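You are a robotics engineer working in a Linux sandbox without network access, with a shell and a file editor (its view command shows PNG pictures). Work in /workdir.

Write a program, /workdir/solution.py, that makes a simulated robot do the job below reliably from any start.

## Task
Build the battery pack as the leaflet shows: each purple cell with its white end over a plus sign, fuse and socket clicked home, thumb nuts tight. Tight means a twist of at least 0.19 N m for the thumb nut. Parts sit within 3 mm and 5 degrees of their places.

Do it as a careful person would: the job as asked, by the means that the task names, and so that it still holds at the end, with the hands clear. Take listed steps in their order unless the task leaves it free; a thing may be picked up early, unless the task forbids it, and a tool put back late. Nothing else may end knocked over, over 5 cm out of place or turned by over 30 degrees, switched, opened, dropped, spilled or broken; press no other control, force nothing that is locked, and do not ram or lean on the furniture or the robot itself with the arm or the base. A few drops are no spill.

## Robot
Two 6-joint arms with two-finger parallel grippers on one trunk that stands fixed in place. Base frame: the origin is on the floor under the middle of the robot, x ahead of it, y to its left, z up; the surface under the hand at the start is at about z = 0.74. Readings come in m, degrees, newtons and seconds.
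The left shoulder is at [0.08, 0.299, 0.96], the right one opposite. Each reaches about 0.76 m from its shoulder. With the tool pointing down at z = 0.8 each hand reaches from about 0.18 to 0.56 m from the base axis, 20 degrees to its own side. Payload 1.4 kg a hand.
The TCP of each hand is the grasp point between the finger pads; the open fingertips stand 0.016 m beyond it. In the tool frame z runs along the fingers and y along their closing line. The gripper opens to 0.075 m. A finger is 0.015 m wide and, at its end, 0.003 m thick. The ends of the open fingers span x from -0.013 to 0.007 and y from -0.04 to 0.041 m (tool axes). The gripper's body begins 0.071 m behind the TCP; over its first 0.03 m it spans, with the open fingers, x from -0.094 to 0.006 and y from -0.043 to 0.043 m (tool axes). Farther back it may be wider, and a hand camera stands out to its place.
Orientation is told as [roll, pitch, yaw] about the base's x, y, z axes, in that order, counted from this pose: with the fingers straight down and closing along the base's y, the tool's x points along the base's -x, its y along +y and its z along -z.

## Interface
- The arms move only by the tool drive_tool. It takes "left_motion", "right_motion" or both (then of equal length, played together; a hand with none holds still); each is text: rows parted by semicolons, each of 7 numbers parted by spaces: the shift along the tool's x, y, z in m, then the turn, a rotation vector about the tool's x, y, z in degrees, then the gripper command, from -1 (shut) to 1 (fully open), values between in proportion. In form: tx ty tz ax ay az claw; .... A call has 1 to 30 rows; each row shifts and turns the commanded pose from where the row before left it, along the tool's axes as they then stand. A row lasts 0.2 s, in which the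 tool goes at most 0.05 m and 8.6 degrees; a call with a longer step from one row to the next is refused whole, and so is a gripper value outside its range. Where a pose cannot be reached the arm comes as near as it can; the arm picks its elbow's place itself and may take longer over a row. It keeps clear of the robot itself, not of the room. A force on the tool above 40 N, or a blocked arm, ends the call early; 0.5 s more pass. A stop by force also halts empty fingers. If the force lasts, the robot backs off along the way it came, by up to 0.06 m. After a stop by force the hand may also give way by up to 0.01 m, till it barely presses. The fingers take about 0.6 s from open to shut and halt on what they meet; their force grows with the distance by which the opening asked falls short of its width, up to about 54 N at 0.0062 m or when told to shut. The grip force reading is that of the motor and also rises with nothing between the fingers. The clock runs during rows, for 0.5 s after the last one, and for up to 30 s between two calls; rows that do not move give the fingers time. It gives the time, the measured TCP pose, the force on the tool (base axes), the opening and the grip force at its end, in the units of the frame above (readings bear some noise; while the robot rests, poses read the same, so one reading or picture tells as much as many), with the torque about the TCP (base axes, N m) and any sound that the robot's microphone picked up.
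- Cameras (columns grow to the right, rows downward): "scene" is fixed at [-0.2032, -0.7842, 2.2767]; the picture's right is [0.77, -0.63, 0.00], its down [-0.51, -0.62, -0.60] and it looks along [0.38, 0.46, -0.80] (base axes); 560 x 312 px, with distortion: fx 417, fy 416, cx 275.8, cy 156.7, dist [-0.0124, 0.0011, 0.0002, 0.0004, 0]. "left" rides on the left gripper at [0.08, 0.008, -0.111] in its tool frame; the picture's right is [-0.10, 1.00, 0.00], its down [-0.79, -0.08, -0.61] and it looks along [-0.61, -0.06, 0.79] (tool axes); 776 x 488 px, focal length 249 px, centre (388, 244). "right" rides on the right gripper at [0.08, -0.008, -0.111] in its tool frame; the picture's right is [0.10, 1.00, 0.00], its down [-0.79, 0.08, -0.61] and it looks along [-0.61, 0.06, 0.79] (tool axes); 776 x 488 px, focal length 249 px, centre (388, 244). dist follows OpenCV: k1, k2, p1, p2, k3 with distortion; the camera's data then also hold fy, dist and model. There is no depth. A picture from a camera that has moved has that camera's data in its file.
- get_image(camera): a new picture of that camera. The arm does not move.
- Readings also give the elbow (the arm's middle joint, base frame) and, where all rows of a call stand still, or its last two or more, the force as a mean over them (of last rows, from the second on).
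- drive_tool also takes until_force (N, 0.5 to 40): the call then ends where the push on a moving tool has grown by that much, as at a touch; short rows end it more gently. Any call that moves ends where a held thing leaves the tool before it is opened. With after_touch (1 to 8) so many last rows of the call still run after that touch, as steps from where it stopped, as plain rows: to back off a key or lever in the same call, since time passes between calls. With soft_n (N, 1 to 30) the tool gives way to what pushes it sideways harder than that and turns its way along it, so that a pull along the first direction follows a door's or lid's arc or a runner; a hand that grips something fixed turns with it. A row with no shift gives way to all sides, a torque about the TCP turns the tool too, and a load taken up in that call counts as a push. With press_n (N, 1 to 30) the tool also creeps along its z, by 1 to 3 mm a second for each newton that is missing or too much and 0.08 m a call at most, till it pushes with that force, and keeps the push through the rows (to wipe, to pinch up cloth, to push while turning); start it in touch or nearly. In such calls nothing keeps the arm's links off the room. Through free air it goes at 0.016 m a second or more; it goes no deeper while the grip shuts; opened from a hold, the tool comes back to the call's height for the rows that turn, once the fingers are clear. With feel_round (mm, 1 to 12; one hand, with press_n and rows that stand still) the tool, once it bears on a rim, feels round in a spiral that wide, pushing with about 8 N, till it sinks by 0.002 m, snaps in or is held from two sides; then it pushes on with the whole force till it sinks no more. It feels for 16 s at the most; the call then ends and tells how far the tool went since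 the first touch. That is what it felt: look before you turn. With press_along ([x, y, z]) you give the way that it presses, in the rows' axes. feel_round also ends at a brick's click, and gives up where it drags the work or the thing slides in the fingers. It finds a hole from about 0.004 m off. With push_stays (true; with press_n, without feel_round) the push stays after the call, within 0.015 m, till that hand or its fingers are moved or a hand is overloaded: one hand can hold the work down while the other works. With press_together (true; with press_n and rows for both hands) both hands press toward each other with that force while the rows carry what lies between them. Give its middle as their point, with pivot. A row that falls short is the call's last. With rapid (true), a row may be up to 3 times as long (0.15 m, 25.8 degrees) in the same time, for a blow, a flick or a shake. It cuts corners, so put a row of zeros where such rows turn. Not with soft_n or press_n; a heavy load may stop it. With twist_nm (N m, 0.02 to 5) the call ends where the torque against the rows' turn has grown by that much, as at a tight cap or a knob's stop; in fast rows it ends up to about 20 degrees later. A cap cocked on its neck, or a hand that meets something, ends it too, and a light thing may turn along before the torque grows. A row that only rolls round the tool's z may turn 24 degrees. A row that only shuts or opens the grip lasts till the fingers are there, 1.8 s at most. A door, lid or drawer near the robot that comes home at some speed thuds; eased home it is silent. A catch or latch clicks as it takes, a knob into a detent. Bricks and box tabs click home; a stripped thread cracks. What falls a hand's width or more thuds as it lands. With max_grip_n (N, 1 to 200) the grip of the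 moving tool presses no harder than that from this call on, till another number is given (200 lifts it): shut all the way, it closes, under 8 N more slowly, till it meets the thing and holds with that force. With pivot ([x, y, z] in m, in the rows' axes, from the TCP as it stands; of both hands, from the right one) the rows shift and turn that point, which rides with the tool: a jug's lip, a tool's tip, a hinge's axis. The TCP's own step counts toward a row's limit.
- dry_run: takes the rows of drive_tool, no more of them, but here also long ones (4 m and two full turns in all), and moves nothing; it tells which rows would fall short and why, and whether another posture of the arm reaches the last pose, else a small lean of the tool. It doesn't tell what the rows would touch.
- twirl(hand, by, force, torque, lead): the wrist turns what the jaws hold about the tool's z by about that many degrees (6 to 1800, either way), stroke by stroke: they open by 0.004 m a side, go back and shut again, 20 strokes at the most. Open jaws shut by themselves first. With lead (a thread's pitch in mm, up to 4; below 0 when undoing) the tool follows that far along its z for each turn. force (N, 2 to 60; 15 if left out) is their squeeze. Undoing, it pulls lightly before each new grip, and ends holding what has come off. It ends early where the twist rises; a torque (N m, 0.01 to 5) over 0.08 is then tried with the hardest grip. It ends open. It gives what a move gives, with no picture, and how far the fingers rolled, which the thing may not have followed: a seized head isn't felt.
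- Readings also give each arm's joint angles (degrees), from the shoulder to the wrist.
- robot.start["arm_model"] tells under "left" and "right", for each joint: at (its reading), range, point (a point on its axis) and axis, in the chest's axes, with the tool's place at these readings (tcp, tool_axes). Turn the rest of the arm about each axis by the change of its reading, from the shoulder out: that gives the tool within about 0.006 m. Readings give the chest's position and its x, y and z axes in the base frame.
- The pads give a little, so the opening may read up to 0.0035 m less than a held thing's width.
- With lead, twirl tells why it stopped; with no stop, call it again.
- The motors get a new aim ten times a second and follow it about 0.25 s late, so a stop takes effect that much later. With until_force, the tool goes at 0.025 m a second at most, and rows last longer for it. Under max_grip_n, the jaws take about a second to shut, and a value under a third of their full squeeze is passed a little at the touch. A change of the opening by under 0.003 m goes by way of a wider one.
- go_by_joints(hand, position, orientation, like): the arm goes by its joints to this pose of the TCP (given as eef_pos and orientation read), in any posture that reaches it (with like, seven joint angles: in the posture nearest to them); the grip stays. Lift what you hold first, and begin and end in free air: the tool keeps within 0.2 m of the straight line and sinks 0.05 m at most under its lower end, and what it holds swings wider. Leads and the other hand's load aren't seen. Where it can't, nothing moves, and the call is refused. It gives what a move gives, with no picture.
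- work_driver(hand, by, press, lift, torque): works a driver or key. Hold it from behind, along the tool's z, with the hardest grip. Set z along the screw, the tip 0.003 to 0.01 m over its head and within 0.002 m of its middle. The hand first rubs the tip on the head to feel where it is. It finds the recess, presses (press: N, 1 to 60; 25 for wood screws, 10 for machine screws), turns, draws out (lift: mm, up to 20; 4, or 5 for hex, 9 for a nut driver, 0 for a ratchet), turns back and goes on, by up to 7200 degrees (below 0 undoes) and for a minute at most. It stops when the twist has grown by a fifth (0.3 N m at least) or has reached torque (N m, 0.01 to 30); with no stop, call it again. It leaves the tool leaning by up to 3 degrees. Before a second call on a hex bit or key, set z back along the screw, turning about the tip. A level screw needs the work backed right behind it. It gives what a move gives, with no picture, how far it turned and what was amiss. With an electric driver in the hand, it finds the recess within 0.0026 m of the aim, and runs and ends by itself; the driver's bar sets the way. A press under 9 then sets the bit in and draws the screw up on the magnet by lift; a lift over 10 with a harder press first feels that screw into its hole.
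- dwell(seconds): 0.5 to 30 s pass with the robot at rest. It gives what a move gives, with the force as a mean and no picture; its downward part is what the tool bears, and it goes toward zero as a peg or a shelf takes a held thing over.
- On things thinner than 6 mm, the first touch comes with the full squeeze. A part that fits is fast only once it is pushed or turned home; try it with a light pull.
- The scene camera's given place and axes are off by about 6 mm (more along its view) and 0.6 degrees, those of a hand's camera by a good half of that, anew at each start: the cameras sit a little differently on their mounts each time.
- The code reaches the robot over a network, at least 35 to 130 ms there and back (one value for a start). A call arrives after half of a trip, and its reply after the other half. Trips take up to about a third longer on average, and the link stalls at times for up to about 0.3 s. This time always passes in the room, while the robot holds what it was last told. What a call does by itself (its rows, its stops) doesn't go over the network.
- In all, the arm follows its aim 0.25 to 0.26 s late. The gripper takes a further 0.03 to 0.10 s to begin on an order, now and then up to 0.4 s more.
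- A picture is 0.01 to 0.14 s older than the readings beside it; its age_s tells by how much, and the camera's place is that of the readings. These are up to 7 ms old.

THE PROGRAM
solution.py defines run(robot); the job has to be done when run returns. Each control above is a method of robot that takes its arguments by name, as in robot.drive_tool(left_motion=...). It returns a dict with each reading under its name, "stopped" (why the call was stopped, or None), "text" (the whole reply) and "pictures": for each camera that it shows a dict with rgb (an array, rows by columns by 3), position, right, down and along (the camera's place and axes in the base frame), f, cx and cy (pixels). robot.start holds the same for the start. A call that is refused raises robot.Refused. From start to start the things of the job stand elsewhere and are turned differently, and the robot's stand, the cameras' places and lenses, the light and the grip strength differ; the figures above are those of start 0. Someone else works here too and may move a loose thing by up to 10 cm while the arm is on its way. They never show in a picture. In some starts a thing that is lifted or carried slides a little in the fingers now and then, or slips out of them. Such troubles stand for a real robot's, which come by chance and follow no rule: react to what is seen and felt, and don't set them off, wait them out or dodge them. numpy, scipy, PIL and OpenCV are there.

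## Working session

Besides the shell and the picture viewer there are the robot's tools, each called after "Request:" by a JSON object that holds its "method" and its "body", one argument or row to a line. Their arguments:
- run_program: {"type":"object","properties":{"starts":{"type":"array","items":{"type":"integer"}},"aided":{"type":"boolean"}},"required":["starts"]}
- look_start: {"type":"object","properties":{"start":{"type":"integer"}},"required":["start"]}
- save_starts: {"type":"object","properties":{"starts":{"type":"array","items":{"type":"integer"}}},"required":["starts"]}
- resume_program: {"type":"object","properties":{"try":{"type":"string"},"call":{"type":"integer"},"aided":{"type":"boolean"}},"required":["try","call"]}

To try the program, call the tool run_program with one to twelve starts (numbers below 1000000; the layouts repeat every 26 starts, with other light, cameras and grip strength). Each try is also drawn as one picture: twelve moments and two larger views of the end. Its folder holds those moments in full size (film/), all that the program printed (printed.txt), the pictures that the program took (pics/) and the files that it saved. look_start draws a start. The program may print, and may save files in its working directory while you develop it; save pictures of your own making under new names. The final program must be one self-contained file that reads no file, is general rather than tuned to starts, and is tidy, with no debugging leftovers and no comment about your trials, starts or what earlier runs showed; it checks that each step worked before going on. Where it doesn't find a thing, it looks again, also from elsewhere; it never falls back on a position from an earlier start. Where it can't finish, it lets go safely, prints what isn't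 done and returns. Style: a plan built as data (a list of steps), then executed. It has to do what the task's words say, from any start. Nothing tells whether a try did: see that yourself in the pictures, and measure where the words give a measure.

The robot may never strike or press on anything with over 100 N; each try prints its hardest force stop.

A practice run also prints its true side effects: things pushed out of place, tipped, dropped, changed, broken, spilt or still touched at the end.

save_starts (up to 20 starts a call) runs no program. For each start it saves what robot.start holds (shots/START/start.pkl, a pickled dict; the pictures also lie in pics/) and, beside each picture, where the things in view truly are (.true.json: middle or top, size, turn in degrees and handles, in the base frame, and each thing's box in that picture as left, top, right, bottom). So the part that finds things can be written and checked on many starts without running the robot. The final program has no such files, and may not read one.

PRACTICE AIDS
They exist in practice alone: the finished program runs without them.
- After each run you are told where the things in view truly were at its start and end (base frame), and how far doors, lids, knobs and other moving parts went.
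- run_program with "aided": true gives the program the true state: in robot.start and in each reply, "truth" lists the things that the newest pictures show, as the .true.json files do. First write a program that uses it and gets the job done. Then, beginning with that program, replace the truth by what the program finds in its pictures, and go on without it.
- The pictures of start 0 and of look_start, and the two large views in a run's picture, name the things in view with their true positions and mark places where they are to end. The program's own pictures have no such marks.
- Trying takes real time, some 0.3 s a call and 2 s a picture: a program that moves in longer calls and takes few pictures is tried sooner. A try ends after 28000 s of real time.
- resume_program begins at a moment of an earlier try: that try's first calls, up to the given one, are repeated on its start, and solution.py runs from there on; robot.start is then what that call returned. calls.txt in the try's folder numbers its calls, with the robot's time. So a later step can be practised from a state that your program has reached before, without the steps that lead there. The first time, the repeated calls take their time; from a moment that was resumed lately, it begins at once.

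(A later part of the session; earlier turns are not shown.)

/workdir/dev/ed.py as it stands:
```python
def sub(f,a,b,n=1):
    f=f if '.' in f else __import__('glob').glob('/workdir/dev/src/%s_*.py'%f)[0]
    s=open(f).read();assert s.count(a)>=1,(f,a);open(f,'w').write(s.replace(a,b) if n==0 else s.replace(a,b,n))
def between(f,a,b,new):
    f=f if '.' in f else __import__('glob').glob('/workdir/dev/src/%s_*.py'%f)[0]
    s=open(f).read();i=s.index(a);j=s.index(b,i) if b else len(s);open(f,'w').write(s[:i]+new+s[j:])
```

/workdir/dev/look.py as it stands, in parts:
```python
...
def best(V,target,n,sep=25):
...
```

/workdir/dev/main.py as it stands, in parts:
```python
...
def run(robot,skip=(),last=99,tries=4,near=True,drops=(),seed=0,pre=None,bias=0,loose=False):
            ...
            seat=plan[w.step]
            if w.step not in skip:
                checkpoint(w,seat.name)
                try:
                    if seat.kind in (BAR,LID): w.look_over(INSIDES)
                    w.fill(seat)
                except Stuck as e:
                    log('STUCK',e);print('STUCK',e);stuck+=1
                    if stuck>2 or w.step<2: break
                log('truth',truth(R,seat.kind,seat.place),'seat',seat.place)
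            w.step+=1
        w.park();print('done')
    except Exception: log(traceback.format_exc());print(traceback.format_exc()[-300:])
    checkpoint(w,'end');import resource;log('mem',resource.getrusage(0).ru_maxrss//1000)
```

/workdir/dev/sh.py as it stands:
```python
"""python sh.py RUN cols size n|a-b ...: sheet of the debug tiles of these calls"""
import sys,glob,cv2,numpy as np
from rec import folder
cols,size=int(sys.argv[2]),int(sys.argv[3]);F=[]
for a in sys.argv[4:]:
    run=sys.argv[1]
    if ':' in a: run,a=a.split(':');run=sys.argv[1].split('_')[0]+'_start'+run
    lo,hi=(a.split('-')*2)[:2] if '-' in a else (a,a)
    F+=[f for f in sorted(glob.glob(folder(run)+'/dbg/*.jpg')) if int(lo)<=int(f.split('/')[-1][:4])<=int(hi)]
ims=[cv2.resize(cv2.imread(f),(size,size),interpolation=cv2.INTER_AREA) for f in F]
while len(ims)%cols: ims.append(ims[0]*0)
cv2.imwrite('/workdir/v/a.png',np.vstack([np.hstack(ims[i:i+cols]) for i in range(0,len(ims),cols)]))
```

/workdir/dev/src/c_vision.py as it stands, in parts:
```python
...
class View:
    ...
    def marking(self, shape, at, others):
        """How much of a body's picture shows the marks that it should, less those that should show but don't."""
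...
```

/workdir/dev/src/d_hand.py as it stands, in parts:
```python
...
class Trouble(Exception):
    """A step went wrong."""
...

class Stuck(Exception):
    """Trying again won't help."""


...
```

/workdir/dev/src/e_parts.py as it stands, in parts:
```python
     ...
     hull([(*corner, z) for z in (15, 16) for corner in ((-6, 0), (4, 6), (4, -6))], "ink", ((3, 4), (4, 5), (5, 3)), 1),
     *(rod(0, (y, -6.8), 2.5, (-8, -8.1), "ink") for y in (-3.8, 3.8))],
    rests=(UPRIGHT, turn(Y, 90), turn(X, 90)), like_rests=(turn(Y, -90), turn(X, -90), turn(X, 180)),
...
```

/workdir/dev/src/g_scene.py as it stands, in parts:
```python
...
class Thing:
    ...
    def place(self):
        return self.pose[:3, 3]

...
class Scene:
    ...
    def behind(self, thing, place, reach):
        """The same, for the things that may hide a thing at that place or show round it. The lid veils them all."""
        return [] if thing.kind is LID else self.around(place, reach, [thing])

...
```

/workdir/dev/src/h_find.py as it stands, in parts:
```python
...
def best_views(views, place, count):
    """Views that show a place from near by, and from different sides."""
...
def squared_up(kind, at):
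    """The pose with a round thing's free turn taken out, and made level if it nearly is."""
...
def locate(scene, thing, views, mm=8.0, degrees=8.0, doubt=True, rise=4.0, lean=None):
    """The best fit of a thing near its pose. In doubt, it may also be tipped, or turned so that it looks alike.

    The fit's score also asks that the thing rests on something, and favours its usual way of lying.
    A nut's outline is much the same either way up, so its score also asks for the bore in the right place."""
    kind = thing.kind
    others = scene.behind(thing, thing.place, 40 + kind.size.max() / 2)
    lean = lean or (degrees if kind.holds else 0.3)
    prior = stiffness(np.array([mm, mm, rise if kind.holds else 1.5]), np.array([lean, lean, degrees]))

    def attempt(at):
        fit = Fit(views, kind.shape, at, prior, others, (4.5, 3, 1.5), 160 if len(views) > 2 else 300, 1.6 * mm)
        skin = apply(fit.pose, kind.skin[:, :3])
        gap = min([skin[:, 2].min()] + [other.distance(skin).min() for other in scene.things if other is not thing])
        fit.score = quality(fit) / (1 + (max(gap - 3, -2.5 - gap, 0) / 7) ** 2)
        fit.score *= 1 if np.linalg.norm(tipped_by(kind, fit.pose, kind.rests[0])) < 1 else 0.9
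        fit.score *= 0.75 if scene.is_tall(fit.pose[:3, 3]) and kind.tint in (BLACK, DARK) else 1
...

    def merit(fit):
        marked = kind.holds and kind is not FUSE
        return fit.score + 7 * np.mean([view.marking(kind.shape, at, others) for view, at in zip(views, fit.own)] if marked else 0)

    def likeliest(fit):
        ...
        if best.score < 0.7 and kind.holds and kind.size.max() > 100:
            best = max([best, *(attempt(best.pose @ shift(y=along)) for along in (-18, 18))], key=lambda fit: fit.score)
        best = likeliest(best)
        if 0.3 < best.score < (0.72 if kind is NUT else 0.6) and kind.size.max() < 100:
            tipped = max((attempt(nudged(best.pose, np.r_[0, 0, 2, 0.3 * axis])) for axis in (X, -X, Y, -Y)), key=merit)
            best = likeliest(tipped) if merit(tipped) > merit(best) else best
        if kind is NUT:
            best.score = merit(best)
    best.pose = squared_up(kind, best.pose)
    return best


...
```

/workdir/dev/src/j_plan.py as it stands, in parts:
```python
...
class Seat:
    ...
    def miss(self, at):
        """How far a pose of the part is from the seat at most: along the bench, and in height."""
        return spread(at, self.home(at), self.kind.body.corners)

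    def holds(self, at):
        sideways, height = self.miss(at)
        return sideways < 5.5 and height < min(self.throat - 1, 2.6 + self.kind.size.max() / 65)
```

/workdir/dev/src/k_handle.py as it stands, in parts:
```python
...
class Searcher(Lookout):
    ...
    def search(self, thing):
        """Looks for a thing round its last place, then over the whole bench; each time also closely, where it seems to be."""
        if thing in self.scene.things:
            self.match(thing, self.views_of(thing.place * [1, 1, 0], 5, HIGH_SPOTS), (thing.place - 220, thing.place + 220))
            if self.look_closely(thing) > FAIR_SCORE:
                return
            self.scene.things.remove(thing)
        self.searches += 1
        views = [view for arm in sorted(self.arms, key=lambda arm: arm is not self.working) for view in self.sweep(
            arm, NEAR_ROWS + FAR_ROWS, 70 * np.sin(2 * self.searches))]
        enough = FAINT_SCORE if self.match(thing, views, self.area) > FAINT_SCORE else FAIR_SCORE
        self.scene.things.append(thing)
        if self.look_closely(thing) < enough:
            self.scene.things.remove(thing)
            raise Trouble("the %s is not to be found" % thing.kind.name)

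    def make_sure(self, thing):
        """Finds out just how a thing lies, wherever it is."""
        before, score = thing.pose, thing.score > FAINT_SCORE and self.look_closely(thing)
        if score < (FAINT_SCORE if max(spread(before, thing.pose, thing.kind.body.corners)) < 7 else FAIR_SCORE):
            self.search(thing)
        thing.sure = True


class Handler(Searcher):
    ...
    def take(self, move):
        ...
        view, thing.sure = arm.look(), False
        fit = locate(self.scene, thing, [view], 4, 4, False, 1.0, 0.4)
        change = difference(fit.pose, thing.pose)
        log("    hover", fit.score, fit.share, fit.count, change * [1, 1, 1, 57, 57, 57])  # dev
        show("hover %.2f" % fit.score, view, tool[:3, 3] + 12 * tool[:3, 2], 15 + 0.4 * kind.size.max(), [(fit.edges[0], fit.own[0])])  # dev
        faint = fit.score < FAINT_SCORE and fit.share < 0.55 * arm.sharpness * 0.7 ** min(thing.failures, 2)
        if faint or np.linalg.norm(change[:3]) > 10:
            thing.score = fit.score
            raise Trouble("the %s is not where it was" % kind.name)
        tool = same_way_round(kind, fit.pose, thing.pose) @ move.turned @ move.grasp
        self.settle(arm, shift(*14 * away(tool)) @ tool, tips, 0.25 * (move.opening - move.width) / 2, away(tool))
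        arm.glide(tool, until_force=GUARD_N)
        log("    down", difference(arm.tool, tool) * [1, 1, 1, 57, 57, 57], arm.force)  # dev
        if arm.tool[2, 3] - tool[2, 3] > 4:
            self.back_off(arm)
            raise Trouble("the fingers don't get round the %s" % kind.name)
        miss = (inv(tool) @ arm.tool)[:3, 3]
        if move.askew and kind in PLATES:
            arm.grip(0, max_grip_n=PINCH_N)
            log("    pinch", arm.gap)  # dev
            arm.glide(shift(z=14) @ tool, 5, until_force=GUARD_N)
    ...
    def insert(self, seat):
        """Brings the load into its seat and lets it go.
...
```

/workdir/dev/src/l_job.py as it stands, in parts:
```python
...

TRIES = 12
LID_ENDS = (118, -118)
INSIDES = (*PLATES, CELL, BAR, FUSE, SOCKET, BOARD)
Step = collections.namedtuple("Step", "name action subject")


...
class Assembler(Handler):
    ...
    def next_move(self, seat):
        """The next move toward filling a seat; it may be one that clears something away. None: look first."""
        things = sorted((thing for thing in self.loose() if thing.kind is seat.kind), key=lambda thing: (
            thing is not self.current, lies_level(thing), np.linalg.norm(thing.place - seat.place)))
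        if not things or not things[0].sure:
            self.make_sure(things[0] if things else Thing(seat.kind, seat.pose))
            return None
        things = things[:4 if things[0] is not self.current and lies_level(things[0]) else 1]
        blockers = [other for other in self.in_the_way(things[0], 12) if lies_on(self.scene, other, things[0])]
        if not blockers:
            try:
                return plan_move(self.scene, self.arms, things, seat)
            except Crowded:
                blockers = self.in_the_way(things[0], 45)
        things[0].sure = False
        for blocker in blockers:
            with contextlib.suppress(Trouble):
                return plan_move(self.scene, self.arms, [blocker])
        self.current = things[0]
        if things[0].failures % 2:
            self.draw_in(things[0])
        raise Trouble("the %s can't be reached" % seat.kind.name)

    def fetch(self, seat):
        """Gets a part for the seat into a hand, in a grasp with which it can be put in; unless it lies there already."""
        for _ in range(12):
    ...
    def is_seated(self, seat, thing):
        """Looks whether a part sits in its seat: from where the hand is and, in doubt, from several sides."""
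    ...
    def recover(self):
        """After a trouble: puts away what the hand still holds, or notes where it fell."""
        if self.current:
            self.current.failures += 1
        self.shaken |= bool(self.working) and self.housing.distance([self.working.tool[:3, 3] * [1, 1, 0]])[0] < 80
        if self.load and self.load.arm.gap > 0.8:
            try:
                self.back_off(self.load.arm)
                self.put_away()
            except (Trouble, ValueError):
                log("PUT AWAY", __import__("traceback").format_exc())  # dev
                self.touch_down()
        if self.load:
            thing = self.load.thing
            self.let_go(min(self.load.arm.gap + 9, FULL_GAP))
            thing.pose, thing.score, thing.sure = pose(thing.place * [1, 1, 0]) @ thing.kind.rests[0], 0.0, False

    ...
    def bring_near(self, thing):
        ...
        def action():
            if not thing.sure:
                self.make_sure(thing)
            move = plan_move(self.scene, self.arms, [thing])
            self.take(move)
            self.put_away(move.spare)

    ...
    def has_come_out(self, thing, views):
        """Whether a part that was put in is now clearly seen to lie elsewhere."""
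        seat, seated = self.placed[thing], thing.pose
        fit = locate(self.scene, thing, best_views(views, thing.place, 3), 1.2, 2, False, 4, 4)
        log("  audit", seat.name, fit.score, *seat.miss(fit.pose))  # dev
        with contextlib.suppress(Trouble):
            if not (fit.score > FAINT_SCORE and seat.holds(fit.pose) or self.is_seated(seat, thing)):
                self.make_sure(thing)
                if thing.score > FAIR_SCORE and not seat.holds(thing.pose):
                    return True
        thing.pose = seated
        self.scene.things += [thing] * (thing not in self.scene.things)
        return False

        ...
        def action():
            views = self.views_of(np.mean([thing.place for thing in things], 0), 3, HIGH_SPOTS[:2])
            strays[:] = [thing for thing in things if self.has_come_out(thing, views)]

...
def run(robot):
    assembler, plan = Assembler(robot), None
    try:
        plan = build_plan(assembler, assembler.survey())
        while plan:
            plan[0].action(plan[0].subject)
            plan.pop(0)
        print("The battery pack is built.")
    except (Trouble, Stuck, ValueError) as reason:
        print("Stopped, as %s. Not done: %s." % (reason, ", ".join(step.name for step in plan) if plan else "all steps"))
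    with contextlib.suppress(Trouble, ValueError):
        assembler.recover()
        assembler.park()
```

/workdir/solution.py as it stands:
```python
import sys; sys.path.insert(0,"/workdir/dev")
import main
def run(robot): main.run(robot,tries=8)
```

View /workdir/v/a.png

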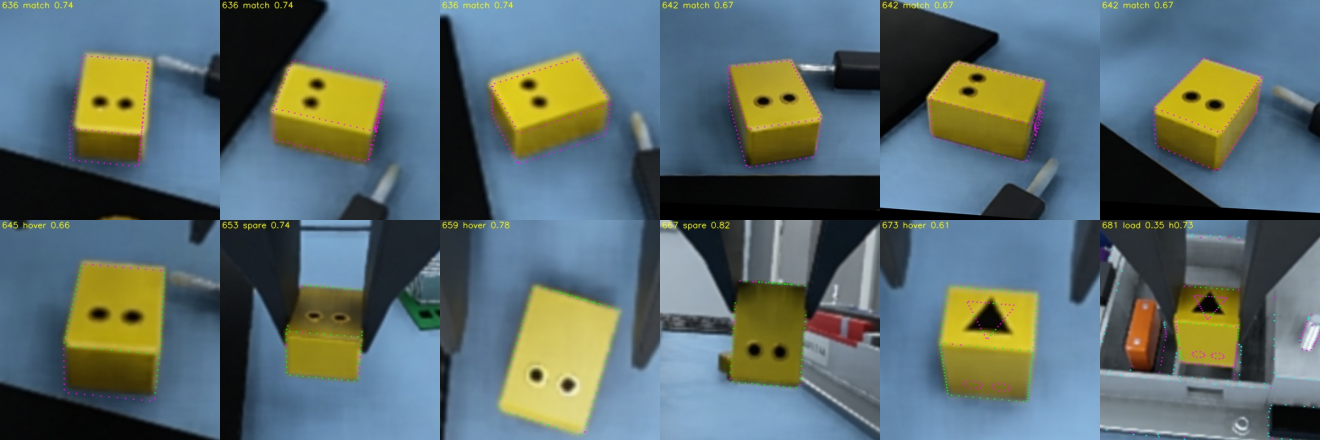

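```bash
cd /workdir/dev; cat ed.py; python - <<'E'
from ed import *
sub('e','*(rod(0, (y, -6.8), 2.5, (-8, -8.1), "ink") for y in (-3.8, 3.8))]','*(rod(0, (y, -6.2), 1.8, (-8, -8.1), "ink") for y in (-4, 4))]')
sub('h','''    def merit(fit):
        marked = kind.holds and kind is not FUSE
        return fit.score + 7 * np.mean([view.marking(kind.shape, at, others) for view, at in zip(views, fit.own)] if marked else 0)
''','''    def marking(fit, turned=UPRIGHT):
        return np.mean([view.marking(kind.shape, at @ turned, others) for view, at in zip(views, fit.own)])

    def merit(fit):
        return fit.score + (7 * marking(fit) if kind.holds and kind is not FUSE else 0)
''')
sub('h','''    best.pose = squared_up(kind, best.pose)
''','''    if kind is SOCKET:
        if best.score > 0.4: log("    marks", best.score, [round(1000 * marking(best, turned)) for turned in kind.likenesses], len(views))  # dev
        best.pose = best.pose @ max(kind.likenesses, key=lambda turned: marking(best, turned) + 0.001 * (turned is UPRIGHT))
    best.pose = squared_up(kind, best.pose)
''')
sub('h','''so its score also asks for the bore in the right place."""''','''so its score also asks for the bore in the right place.
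    Which way round a socket lies, only its triangle and its holes tell."""''')
sub('k','''            raise Trouble("the %s is not where it was" % kind.name)
''','''            raise Trouble("the %s is not where it was" % kind.name)
        if kind is SOCKET and np.linalg.norm(change[3:]) > 1:
            thing.pose = fit.pose
            raise Trouble("the socket lies another way round")
''')
E
grep -n "locate(\|Fit(" src/*.py | cut -c1-170; cat src/i_survey.py
```

```text
def sub(f,a,b,n=1):
    f=f if '.' in f else __import__('glob').glob('/workdir/dev/src/%s_*.py'%f)[0]
    s=open(f).read();assert s.count(a)>=1,(f,a);open(f,'w').write(s.replace(a,b) if n==0 else s.replace(a,b,n))
def between(f,a,b,new):
    f=f if '.' in f else __import__('glob').glob('/workdir/dev/src/%s_*.py'%f)[0]
    s=open(f).read();i=s.index(a);j=s.index(b,i) if b else len(s);open(f,'w').write(s[:i]+new+s[j:])
src/f_calib.py:53:        fits.append(Fit([view], HOUSING, guess @ shift(x, y), stiffness(12, 3), reaches=(7, 4, 2.5, 1.5), most=450))
src/h_find.py:43:def locate(scene, thing, views, mm=8.0, degrees=8.0, doubt=True, rise=4.0, lean=None):
src/h_find.py:55:        fit = Fit(views, kind.shape, at, prior, others, (4.5, 3, 1.5), 160 if len(views) > 2 else 300, 1.6 * mm)
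src/h_find.py:223:            fit = locate(scene, thing, best)
src/k_handle.py:79:            fit = Fit([view], shape, at, about_tip(pads, at), others, (6, 3.5, 2, 1.5), 400, slide, shaded=True)
src/k_handle.py:113:            return Fit([view], shape, guess, prior, others + held, reaches, 700 if shape is HOUSING else 900)
src/k_handle.py:259:        fit = locate(self.scene, thing, [view], 4, 4, False, 1.0, 0.4)
src/k_handle.py:588:        fit = locate(self.scene, nut, [self.sight_housing(arm)], 1.5, 2, False, 1.0, 0.4)
src/l_job.py:108:            fit = locate(self.scene, thing, views, 1.2, 2, seat.kind in (CELL, SOCKET), 4, 4)
src/l_job.py:219:        fit = locate(self.scene, thing, best_views(views, thing.place, 3), 1.2, 2, False, 4, 4)
from h_find import *  # dev

# ---------------------------------------------------------------- looking round

# Rows of places for the first look round: x, and how far the hand tips forward.
NEAR_ROWS = ((250, -8), (370, 0))
FAR_ROWS = ((470, 15), (520, 30))
WORK_DEPTH = 300.0
SWEEP_YS = {"left": (410, 200, 0), "right": (-500, -290, -90)}
INVENTORY = ({MAT: 1, TRAY: 1}, {BAR: 1, LID: 1},
             {RED_PLATE: 1, BLUE_PLATE: 1, CELL: 8, FUSE: 1, NUT: 4, SOCKET: 1, BOARD: 1})
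HELD_BACK = 18.0
JOINT_WEIGHTS = np.array([2, 1.5, 1, 1, 1, 0.7])


def spot_housing(views, hint=None):
    """The view that shows the housing best, and the fit to it."""
    area = ((300, -420), (720, 320)) if hint is None else (hint[:2, 3] - (110, 230), hint[:2, 3] + (110, 230))
    matches = [(*match, view) for view in views for match in
               Overhead([view], *area).search(HOUSING_PATTERN, np.arange(-20, 21, 2), 1, 0)]
    matches = [match[1:] for match in sorted(matches, key=lambda match: -match[0])[:4]]
    matches += [] if hint is None else [(hint, view) for view in best_views(views, hint[:3, 3], 2)]
    fits = [(view, fit_housing(view, at, 0.75)) for at, view in matches]
    note("   spot", [(round(f.share, 2), f.count, f.pose[:3, 3].round()) for v, f in fits])  # dev
    fits = [(view, fit) for view, fit in fits if fit.share > 0.5 and fit.support > 150]
    return max(fits, key=lambda pair: pair[1].share * pair[1].support, default=None)


class Lookout:
    """Moves the arms about with empty hands, and keeps the scene true to what their cameras show."""

    def __init__(self, robot):
        self.arms = [Arm(robot, side) for side in ("left", "right")]
        self.scene, self.housing, self.working, self.area, self.farthest = Scene(), None, self.arms[1], None, np.inf

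    def go(self, arm, joints, opening=FULL_GAP, points=None, skip=()):
        """Takes an arm to a joint pose, once the other arm is out of its way. The points are those that need room."""
        if self.working not in (None, arm):
            self.park()
        self.working = arm
        points = hand_points(opening) if points is None else points
        if arm.astray:
            arm.get_bearings()
        if opening > arm.opening + 5 and self.scene.clearance(arm.tool, points, skip)[0] < 8:
            arm.follow(self.scene.raised(arm, arm.goal, arm.tool[2, 3] + 40))
        arm.opening = opening
        way = self.scene.way(arm, joints, points, skip)
        if arm.follow(way, 36) and np.linalg.norm((arm.tool - arm.meant)[:3, 3]) < HELD_BACK:
            return
        reason = arm.stopped or "it is held back"
        if not arm.stopped or "force" in reason:
            self.scene.cruise = min(max(self.scene.cruise + 40, 100), 145)
        if not arm.stopped:
            arm.follow(way[::-1])
        raise Trouble("the %s arm was stopped on its way: %s" % (arm.side, reason))

    def park(self):
        arm = self.working
        if arm:
            self.go(arm, arm.joints_for(tool_pose((230, 470 * arm.sign, 230), 40 * arm.sign)))
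            self.working = None

    def sweep(self, arm, rows, aside=0.0, ys=None):
        """Pictures from rows of places high above the bench; each is drawn back till it is in reach."""
        views = []
        for k, y in enumerate(np.add(ys or SWEEP_YS[arm.side], aside)):
            for x, forward in rows[::(-1) ** k]:
                yaw = 0.4 * heading((x, y) - arm.model.foot[:2])
                tools = np.array([tool_pose((min(x, self.farthest) - back, y, 190), yaw, forward)
                                  for back in range(0, 200, 10)])
                joints = arm.joints_for(tools)
                easy = (arm.model.slack(joints) > 6) & (self.scene.clearance(tools, hand_points(FULL_GAP)) > 0)
                if easy.any():
                    with contextlib.suppress(Trouble):
                        self.go(arm, joints[easy.argmax()], (75, 50, 25, 8)[len(views) % 4], hand_points(FULL_GAP))
                        views.append(arm.look())
        return views

    def first_look(self, arm):
        """An arm's first pictures, and how well they tell its camera's seat."""
        views = self.sweep(arm, NEAR_ROWS)
        arm.balance, information = colour_balance(views), measure_mount(arm, views)
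        for view in views:
            arm.situate(view)
        glimpse = Scene()
        glimpse.chart(views, 0)
        self.farthest = glimpse.corner[0] + WORK_DEPTH
        return views + self.sweep(arm, FAR_ROWS), information

    def first_sightings(self, views):
        """Each arm's best sight of the housing. One that has none looks again, where the other has seen it."""
        sightings = {arm: spot_housing([view for view in views if view.arm is arm]) for arm in self.arms}
        for aside, arm in itertools.product((0, -70, 70), self.arms[::-1]):
            if not sightings[arm]:
                hint = next((sighting[1].pose for sighting in sightings.values() if sighting), None)
                if hint is None:
                    more = self.sweep(arm, FAR_ROWS, aside or 35)
                else:
                    x, y = hint[:2, 3]
                    more = self.sweep(arm, ((x - 70, 0), (x - 15, 10)), aside, (y + 70 * arm.sign, y))
                sightings[arm] = spot_housing(more, hint)
                views += more
        if not all(sightings.values()):
            raise Trouble("the housing was not found")
        return list(sightings.values())

    def circle_housing(self, arm, seen):
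        """Pictures of the housing from postures as unlike as can be, to each other and to those seen from."""
        options = np.vstack([self.scene.viewpoints(arm, apply(self.housing.pose, (0, y, 15)),
                                                   [(40, 0, 70), (45, 0, 130), (50, 0, 200)])[0] for y in (-90, 0, 90)])
        chosen, views = [], []
        for _ in range(9):
            apart = np.linalg.norm((options[:, None] - (seen + chosen)) * JOINT_WEIGHTS, axis=2).min(1)
            chosen.append(options[apart.argmax()])
        while chosen:
            with contextlib.suppress(Trouble):
                self.go(arm, chosen.pop(np.abs(chosen - arm.joints).sum(1).argmin()))
                views.append(arm.look())
        return views

    def survey(self):
        """Calibrates the arms and finds all things. Gives the side of the plus sign in each of the cells' places."""
        views, mounts = zip(*map(self.first_look, self.arms))
        views = sum(views, [])
        sightings = self.first_sightings(views)
        first = sightings[0][1].pose
        calibration = Calibration(self.arms, dict(zip(self.arms, mounts)),
                                  shift(*first[:2, 3], JIG_LIFT) @ turn(Z, heading(first[:3, 0])))
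        for view, fit in sightings:
            calibration.add(view, fit)
        calibration.take(views)
        self.housing = Thing(CASE, calibration.housing)
        self.scene.things.append(self.housing)
        self.scene.chart(views, TALLEST_PART)
        self.area = (self.scene.corner[0] - 40, WHOLE_BENCH[0][1]), (self.housing.place[0] + 190, self.scene.corner[1] + 40)
        for arm in self.arms[::-1]:
            views += self.circle_housing(arm, [view.joints for view in views if view.arm is arm])
        calibration.take(views)
        self.housing.pose = calibration.housing
        log("H", self.housing.place, heading(self.housing.pose[:3, 0]), [(len(calibration.sightings[a]), np.sqrt((calibration.misses(a) ** 2).mean()).round(2), round(a.sharpness, 2)) for a in self.arms])  # dev
        overhead = Overhead(views, *self.area)
        for wanted in INVENTORY * 2:
            find(self.scene, overhead, wanted)
        self.scene.things += [Thing(RACK, thing.pose) for thing in self.scene.things
                              if thing.kind in PLATES and thing.place[2] > 18]
        self.scene.chart(views, 0)
        log("found", len(self.scene.things), " ".join("%s%.2f" % (t.kind.name[:3], t.score) for t in self.scene.things))  # dev
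        self.views = views  # dev
        dark = overhead.share((BLACK, DARK), 12)
        marks = apply(self.housing.pose, grid((22, 26, -22, -26), CELL_YS, 0)).reshape(2, 2, -1, 3)
        log("marks", dark[overhead.cells(marks)].mean(1).round(2).tolist())  # dev
        return np.where(np.subtract(*dark[overhead.cells(marks)].mean(1)) > 0, 1, -1)
```

```bash
cd /workdir/dev; python - <<'E'
from ed import *
sub('h','''    kind = thing.kind
    others = scene.behind(''','''    kind = thing.kind
    if not views:
        raise Trouble("no camera gets a sight of the %s" % kind.name)
    others = scene.behind(''')
between('l','''        seat, seated = self.placed[thing], thing.pose
        fit = locate''','''                self.make_sure(thing)
                if thing.score > FAIR_SCORE and not''','''        seat, seated, views = self.placed[thing], thing.pose, best_views(views, thing.place, 3)
        fit = views and locate(self.scene, thing, views, 1.2, 2, False, 4, 4)
        if fit: log("  audit", seat.name, fit.score, *seat.miss(fit.pose))  # dev
        with contextlib.suppress(Trouble):
            if not (fit and fit.score > FAINT_SCORE and seat.holds(fit.pose) or self.is_seated(seat, thing)):
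''')
sub('l','''TRIES = 12
''','''TRIES = 12
MOST_SEARCHES = 4
# What ends one try: a trouble, or a search for a pose or a way that comes up empty.
SETBACKS = (Trouble, ValueError, IndexError)
''')
sub('l','except (Trouble, ValueError):','except SETBACKS:')
sub('l','''        self.current = thing
        for _ in range(tries):
            try:
                action()
                return True
            except (Trouble, ValueError) as trouble:
''','''        self.current, troubles = thing, []
        while len(troubles) < tries and sum(isinstance(trouble, Missing) for trouble in troubles) < MOST_SEARCHES:
            try:
                action()
                return True
            except SETBACKS as trouble:
                troubles.append(trouble)
''')
sub('l','except (Trouble, Stuck, ValueError) as reason','except (Stuck, *SETBACKS) as reason')
sub('l','contextlib.suppress(Trouble, ValueError)','contextlib.suppress(*SETBACKS)')
sub('d','''class Stuck(''','''class Missing(Trouble):
    """A thing is nowhere on the bench."""


class Stuck(''')
sub('k','raise Trouble("the %s is not to be found"','raise Missing("the %s is not to be found"')
sub('main.py','if stuck>2 or w.step<2: break','break')
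E
cat stub.sh; ./stub.sh "tries=6,skip=range(0,12),last=13,near=False"; cat ../solution.py; python -c "
import sys;sys.path.insert(0,'src');import l_job"
```

```text
#!/bin/bash
# stub.sh "args": writes the dev stub
printf 'import sys; sys.path.insert(0,"/workdir/dev")\nimport main\ndef run(robot): main.run(robot,%s)\n' "$1" > /workdir/solution.py
import sys; sys.path.insert(0,"/workdir/dev")
import main
def run(robot): main.run(robot,tries=6,skip=range(0,12),last=13,near=False)
```

Request:
{"method": "run_program", "body": {
  "starts": [22,25,2,19],
  "aided": true
}}

```text
start 22: the program ran to its end; ended at 238 s after 127 calls; force stops 0; side effects: none; picture: runs/040_start22/film.png
truly, at the start (base frame, m): battery cell middle [0.446, 0.293, 0.756], turned 130.0 degrees; battery cell middle [0.423, 0.243, 0.753], turned -90.0 degrees; battery cell middle [0.423, 0.201, 0.753], turned -90.0 degrees; battery cell middle [0.339, 0.105, 0.749], turned -68.0 degrees; battery cell middle [0.296, 0.299, 0.753], turned 29.0 degrees; battery cell middle [0.343, 0.243, 0.753], turned -90.0 degrees; battery cell middle [0.343, 0.201, 0.753], turned -90.0 degrees; battery cell middle [0.343, 0.159, 0.753], turned -90.0 degrees; contact plate middle [0.619, 0.241, 0.761], turned -104.0 degrees; contact plate middle [0.662, 0.23, 0.761], turned -104.0 degrees; control board middle [0.322, -0.361, 0.758], turned -38.0 degrees; hold-down bar middle [0.359, -0.362, 0.747], turned -100.0 degrees; pack lid middle [0.374, -0.093, 0.759], turned -89.0 degrees; fuse middle [0.623, -0.457, 0.75], turned -156.0 degrees; output socket middle [0.572, -0.422, 0.762], turned -71.0 degrees; thumb nut middle [0.49, -0.316, 0.753], turned -143.0 degrees
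truly, at the end (base frame, m): battery cell middle [0.423, 0.243, 0.753], turned -90.0 degrees; battery cell middle [0.423, 0.201, 0.753], turned -90.0 degrees; battery cell middle [0.339, 0.105, 0.749], turned -68.0 degrees; battery cell middle [0.296, 0.299, 0.753], turned 29.0 degrees; battery cell middle [0.343, 0.243, 0.753], turned -90.0 degrees; battery cell middle [0.343, 0.201, 0.753], turned -90.0 degrees; battery cell middle [0.343, 0.159, 0.753], turned -90.0 degrees; contact plate middle [0.662, 0.23, 0.761], turned -104.0 degrees; control board middle [0.322, -0.361, 0.758], turned -38.0 degrees; hold-down bar middle [0.359, -0.362, 0.747], turned -100.0 degrees; pack lid middle [0.374, -0.093, 0.759], turned -89.0 degrees; fuse middle [0.623, -0.457, 0.75], turned -156.0 degrees; output socket middle [0.488, -0.186, 0.766], turned -91.0 degrees; thumb nut middle [0.49, -0.316, 0.753], turned -143.0 degrees; thumb nut middle [0.486, -0.392, 0.753], turned 109.0 degrees; thumb nut middle [0.566, -0.374, 0.753], turned -70.0 degrees
done

start 25: the program ran to its end; ended at 321 s after 169 calls; force stops 0; side effects: none; picture: runs/040_start25/film.png
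truly, at the start (base frame, m): battery cell middle [0.455, 0.212, 0.753], turned -7.0 degrees; battery cell middle [0.443, 0.14, 0.753], turned -96.0 degrees; battery cell middle [0.439, 0.099, 0.753], turned -96.0 degrees; battery cell middle [0.443, 0.019, 0.752], turned -1.0 degrees; battery cell middle [0.275, 0.177, 0.749], turned 36.0 degrees; battery cell middle [0.364, 0.149, 0.753], turned -96.0 degrees; battery cell middle [0.36, 0.107, 0.753], turned -96.0 degrees; battery cell middle [0.355, 0.065, 0.753], turned -96.0 degrees; contact plate middle [0.559, 0.119, 0.761], turned -64.0 degrees; contact plate middle [0.598, 0.139, 0.761], turned -64.0 degrees; control board middle [0.339, -0.534, 0.76], turned 65.0 degrees; hold-down bar middle [0.343, -0.453, 0.747], turned -77.0 degrees; pack lid middle [0.337, -0.153, 0.759], turned -93.0 degrees; fuse middle [0.662, -0.574, 0.744], turned -27.0 degrees; output socket middle [0.511, -0.623, 0.748], turned -165.0 degrees; thumb nut middle [0.489, -0.564, 0.753], turned -172.0 degrees
truly, at the end (base frame, m): battery cell middle [0.443, 0.14, 0.753], turned -96.0 degrees; battery cell middle [0.439, 0.099, 0.753], turned -96.0 degrees; battery cell middle [0.443, 0.019, 0.752], turned -1.0 degrees; battery cell middle [0.275, 0.177, 0.749], turned 36.0 degrees; battery cell middle [0.364, 0.149, 0.753], turned -96.0 degrees; battery cell middle [0.36, 0.107, 0.753], turned -96.0 degrees; battery cell middle [0.355, 0.065, 0.753], turned -96.0 degrees; contact plate middle [0.559, 0.119, 0.761], turned -64.0 degrees; contact plate middle [0.598, 0.139, 0.761], turned -64.0 degrees; control board middle [0.339, -0.534, 0.76], turned 65.0 degrees; hold-down bar middle [0.343, -0.453, 0.747], turned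 -77.0 degrees; pack lid middle [0.337, -0.153, 0.759], turned -93.0 degrees; fuse middle [0.662, -0.574, 0.744], turned -27.0 degrees; output socket middle [0.486, -0.286, 0.766], turned -90.0 degrees; thumb nut middle [0.489, -0.564, 0.753], turned -172.0 degrees; thumb nut middle [0.442, -0.475, 0.753], turned 93.0 degrees
done

start 2: the program ran to its end; ended at 249 s after 135 calls; force stops 0; side effects: none; picture: runs/040_start2/film.png
truly, at the start (base frame, m): battery cell middle [0.479, 0.374, 0.753], turned -93.0 degrees; battery cell middle [0.478, 0.332, 0.753], turned -93.0 degrees; battery cell middle [0.476, 0.29, 0.753], turned -93.0 degrees; battery cell middle [0.467, 0.225, 0.754], turned 149.0 degrees; battery cell middle [0.381, 0.436, 0.749], turned -92.0 degrees; battery cell middle [0.398, 0.336, 0.753], turned -93.0 degrees; battery cell middle [0.396, 0.294, 0.753], turned -93.0 degrees; battery cell middle [0.336, 0.197, 0.749], turned -19.0 degrees; contact plate middle [0.63, 0.309, 0.761], turned -98.0 degrees; contact plate middle [0.673, 0.303, 0.761], turned -98.0 degrees; control board middle [0.567, -0.407, 0.753], turned 160.0 degrees; hold-down bar middle [0.369, -0.292, 0.747], turned -90.0 degrees; pack lid middle [0.428, 0.009, 0.759], turned 89.0 degrees; fuse middle [0.558, -0.286, 0.75], turned 74.0 degrees; output socket middle [0.558, -0.354, 0.762], turned 15.0 degrees; thumb nut middle [0.515, -0.199, 0.753], turned 86.0 degrees
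truly, at the end (base frame, m): battery cell middle [0.479, 0.374, 0.753], turned -93.0 degrees; battery cell middle [0.478, 0.332, 0.753], turned -93.0 degrees; battery cell middle [0.476, 0.29, 0.753], turned -93.0 degrees; battery cell middle [0.467, 0.225, 0.754], turned 149.0 degrees; battery cell middle [0.398, 0.336, 0.753], turned -93.0 degrees; contact plate middle [0.63, 0.309, 0.761], turned -98.0 degrees; contact plate middle [0.673, 0.303, 0.761], turned -98.0 degrees; control board middle [0.567, -0.407, 0.753], turned 160.0 degrees; hold-down bar middle [0.369, -0.292, 0.747], turned -90.0 degrees; pack lid middle [0.428, 0.009, 0.759], turned 89.0 degrees; fuse middle [0.558, -0.286, 0.75], turned 73.0 degrees; output socket middle [0.537, -0.086, 0.766], turned -90.0 degrees; thumb nut middle [0.515, -0.199, 0.753], turned 86.0 degrees; thumb nut middle [0.511, -0.251, 0.753], turned 86.0 degrees; thumb nut middle [0.507, -0.302, 0.753], turned 86.0 degrees; thumb nut middle [0.431, -0.334, 0.747], turned -124.0 degrees
done

start 19: the program ran to its end; ended at 286 s after 158 calls; force stops 0; side effects: none; picture: runs/040_start19/film.png
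truly, at the start (base frame, m): battery cell middle [0.386, 0.27, 0.753], turned -94.0 degrees; battery cell middle [0.383, 0.228, 0.753], turned -94.0 degrees; battery cell middle [0.38, 0.186, 0.753], turned -94.0 degrees; battery cell middle [0.569, -0.042, 0.749], turned 70.0 degrees; battery cell middle [0.254, 0.33, 0.749], turned 73.0 degrees; battery cell middle [0.303, 0.234, 0.753], turned -94.0 degrees; battery cell middle [0.3, 0.192, 0.753], turned -94.0 degrees; battery cell middle [0.328, 0.092, 0.749], turned -112.0 degrees; contact plate middle [0.554, 0.23, 0.761], turned -91.0 degrees; contact plate middle [0.598, 0.23, 0.761], turned -91.0 degrees; control board middle [0.344, -0.366, 0.76], turned -38.0 degrees; hold-down bar middle [0.328, -0.416, 0.747], turned 100.0 degrees; pack lid middle [0.287, -0.073, 0.759], turned 94.0 degrees; fuse middle [0.483, -0.298, 0.75], turned 149.0 degrees; output socket middle [0.575, -0.479, 0.748], turned -90.0 degrees; thumb nut middle [0.618, -0.521, 0.747], turned 160.0 degrees
truly, at the end (base frame, m): battery cell middle [0.569, -0.042, 0.749], turned 70.0 degrees; battery cell middle [0.254, 0.33, 0.749], turned 73.0 degrees; battery cell middle [0.303, 0.234, 0.753], turned -94.0 degrees; contact plate middle [0.554, 0.23, 0.761], turned -91.0 degrees; contact plate middle [0.598, 0.23, 0.761], turned -91.0 degrees; control board middle [0.344, -0.366, 0.76], turned -38.0 degrees; hold-down bar middle [0.328, -0.416, 0.747], turned 100.0 degrees; pack lid middle [0.287, -0.073, 0.759], turned 94.0 degrees; fuse middle [0.483, -0.298, 0.75], turned 149.0 degrees; output socket middle [0.436, -0.186, 0.766], turned -90.0 degrees; thumb nut middle [0.618, -0.521, 0.747], turned 160.0 degrees;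 thumb nut middle [0.526, -0.427, 0.753], turned 8.0 degrees; thumb nut middle [0.446, -0.3, 0.753], turned -36.0 degrees; thumb nut middle [0.418, -0.512, 0.747], turned 30.0 degrees; black test lead middle [0.308, -0.607, 0.742]; black plug middle [0.426, -0.551, 0.746], turned -90.0 degrees
done
```

```bash
cd /workdir/dev; for s in 22 25 2 19; do echo == $s; grep "marks 0\|TROUBLE\|felt\|=====\|held \[" ../runs/040_start$s/log.txt | cut -c1-70 | tr -s ' ' | tr '\n' '|' | cut -c1-2200; echo; done
```

```text
== 22
88 marks 0.73 [0, -5, -17, -15] 5|88 ===== socket t 186 cpu 23|95 marks 0.67 [16, 0, -5, 0] 3|95 marks 0.68 [16, 0, -5, 0] 3|95 marks 0.67 [16, 0, -5, 0] 3|95 marks 0.43 [0, -8, 2, -9] 3|95 marks 0.44 [1, -3, 0, -10] 3|95 marks 0.69 [0, -5, -5, 8] 3|95 marks 0.67 [0, -5, 2, 14] 3|98 marks 0.68 [11, -1, -10, 0] 1|106 held [0.59, 0.59, 0.45] 0 109 [-4.4 0. 4.7 -0. -0.3 0.1] |111 held [0.58, 0.58, 0.58] 0 109 [-2.4 0.1 3.9 -0. -0.3 0.1] |120 felt 1 [-2.3 -0.9 4.1]|121 held [0.53, 0.53, 0.54] 1 58 [-0. 0.1 0.7 -0.1 0.2 0.1] [|124 marks 0.60 [16, 4, -5, 0] 1|127 ===== end t 293 cpu 32|

== 25
87 marks 0.41 [1, -7, -4, 0] 5|87 marks 0.41 [0, -2, -30, -43] 5|87 ===== socket t 182 cpu 24|98 marks 0.73 [0, -4, -1, -10] 5|104 marks 0.66 [5, 1, -12, -6] 3|104 marks 0.66 [5, 1, -12, -6] 3|104 marks 0.68 [5, 1, -12, -6] 3|104 marks 0.68 [5, 1, -12, -6] 3|107 marks 0.78 [6, 0, -6, -1] 1|115 held [0.74, 0.73, 0.74] 0 75 [-1.7 0. -1.1 -0. 1. 0. ] [|122 marks 0.54 [44, 17, -8, 0] 1|131 held [0.7, 0.7, 0.69] 0 86 [-1.2 -0. 0.1 -0.1 0.2 0.1] [-1|137 marks 0.86 [28, 3, -6, 0] 1|145 held [0.64, 0.63, 0.63] 0 122 [-2.9 0. 1. 0.4 -0.4 -0.1] |150 held [0.63, 0.63, 0.64] 0 122 [-0.5 -0. 0.9 0.3 0.1 -0. ] |162 felt 1 [0.5 0.2 4.3]|163 held [0.68, 0.68, 0.71] 0 71 [ 0.8 0. -0.7 -0.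 0.5 0. ] [|166 marks 0.72 [36, 7, -1, 0] 1|169 ===== end t 390 cpu 40|

== 2
87 marks 0.68 [0, -4, -4, -14] 5|87 marks 0.49 [0, -5, -3, -6] 5|87 ===== socket t 168 cpu 25|95 marks 0.70 [20, 2, -3, -4] 3|98 marks 0.63 [5, -10, -7, 0] 1|106 held [0.64, 0.64, 0.63] 0 111 [-4.6 0. 4.6 0.3 -0.2 -0.1] |109 held [0.64, 0.64, 0.64] 0 111 [-1.9 0.1 2.9 0.3 -0.3 -0.1] |116 felt 0 [-0.8 0.9 9.9]|117 held [0.7, 0.7, 0.71] 0 111 [-1.2 0.1 2.3 0.1 0.3 -0. ] [ |122 held [0.62, 0.62, 0.62] 0 111 [-2.5 0.3 3.9 -0.1 -0.2 0.1] |128 felt 1 [1. 0.3 6.6]|129 held [0.74, 0.74, 0.74] 1 60 [-2. 0.2 3.7 0. 0.5 0.1] [|132 marks 0.61 [21, 1, -3, 0] 1|135 ===== end t 303 cpu 28|

== 19
87 marks 0.49 [0, -5, 1, -4] 5|87 ===== socket t 173 cpu 18|94 marks 0.49 [-1, -3, -3, -7] 3|94 marks 0.77 [0, 5, -5, -11] 3|97 marks 0.78 [9, 0, -18, -12] 1|105 held [0.81, 0.81, 0.81] 0 75 [ 0.2 0.1 -2.9 -0. 0.9 0.1] [|111 marks 0.73 [1, 0, -13, 0] 1|119 held [0.84, 0.83, 0.79] 0 88 [ 0.9 -0.3 1.3 0.1 -0.1 -0.2] [|125 marks 0.86 [39, 8, -6, 0] 1|133 held [0.65, 0.67, 0.63] 1 122 [-0.9 -0.1 0. 0.5 -0.5 -0.1] |136 held [0.69, 0.69, 0.67] 0 123 [-0.8 0.1 1.1 -0.1 -0.5 0. ] |141 held [0.7, 0.7, 0.68] 0 123 [-0.6 0. 0.9 0.1 -0.4 -0. ] [-|151 felt 1 [1.5 0.6 8. ]|152 held [0.71, 0.71, 0.71] 0 72 [ 0.8 0. -0.8 -0. 0.4 0. ] [|155 marks 0.82 [53, 17, -3, 0] 1|158 ===== end t 331 cpu 28|
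```

```bash
cd /workdir/dev; cat gv.py; ls ../runs/040_start22 | head -20; python sh.py 040_start22 5 260 95-106 25:122 25:137 2:95 2:98 19:111 19:125 19:133 19:155 && echo ok
```

```text
"""views of a run, offline"""
from wrap import *
from l_job import *
import rec,functools
LOG=functools.lru_cache(8)(rec.log)
def first_n(run):
    return int(open(folder(run)+'/log.txt').readline().split()[0]) if 'resume' in open(folder(run)+'/calls.txt').read() else 0
def state(run,n):
    return load_state([f for f in states(run) if int(f.split('ck_')[1].split('_')[0])<=n][-1])
def getview(run,n,w,n0=0):
    L=LOG(run);name,kw,r=L[n-n0];r=rec.fill(run,r);arm=[a for a in w.arms if a.side==kw['camera']][0]
    k=n-n0
    while arm.side+'_finger_gap' not in L[k][2]: k-=1
    arm.read(L[k][2])
    class R:
        def get_image(s,camera): return r
    arm.robot=R();return arm,arm.look()
def truth_at(run,n,key,n0=0):
    L=LOG(run);k=n-n0
    while not any(key in t['name'] for t in L[k][2].get('truth') or []): k-=1
    return [(np.array(t['centre'])*1e3-[0,0,740],t.get('yaw'),t.get('tilt')) for t in L[k][2]['truth'] if key in t['name']]
def meas(run):
    f=open(folder(run)+'/meas.pkl','rb');M=[]
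    try:
        while 1: M.append(pickle.load(f))
    except EOFError: return M
def tile(view,centre,half,fits,label='',size=400):
    im,proj=crop(view,np.array(centre,float),half,size)
    for k,(e,at) in enumerate(fits):
        if len(e.points):
            for p,w,d in zip(proj(apply(at,e.points)),e.weight,e.misses(at)):
                if np.abs(p).max()<2000: cv2.circle(im,tuple((p*16).astype(int)),10,((0,255,0),(0,255,255))[k%2] if w>.3 and abs(d)<.7 else (255,0,255),-1,cv2.LINE_AA,4)
    cv2.putText(im,label,(3,14),0,.5,(255,255,0),1,cv2.LINE_AA);return im[...,::-1]
def sheet(ims,cols):
    ims=list(ims)
    while len(ims)%cols: ims.append(ims[0]*0)
    cv2.imwrite('/workdir/v/a.png',np.vstack([np.hstack(ims[i:i+cols]) for i in range(0,len(ims),cols)]))
calls.txt
ck_127_end.pkl
ck_88_socket.pkl
dbg
film
film.png
log.txt
meas.pkl
pics
printed.txt
rec.pkl
solution.py
ok
```

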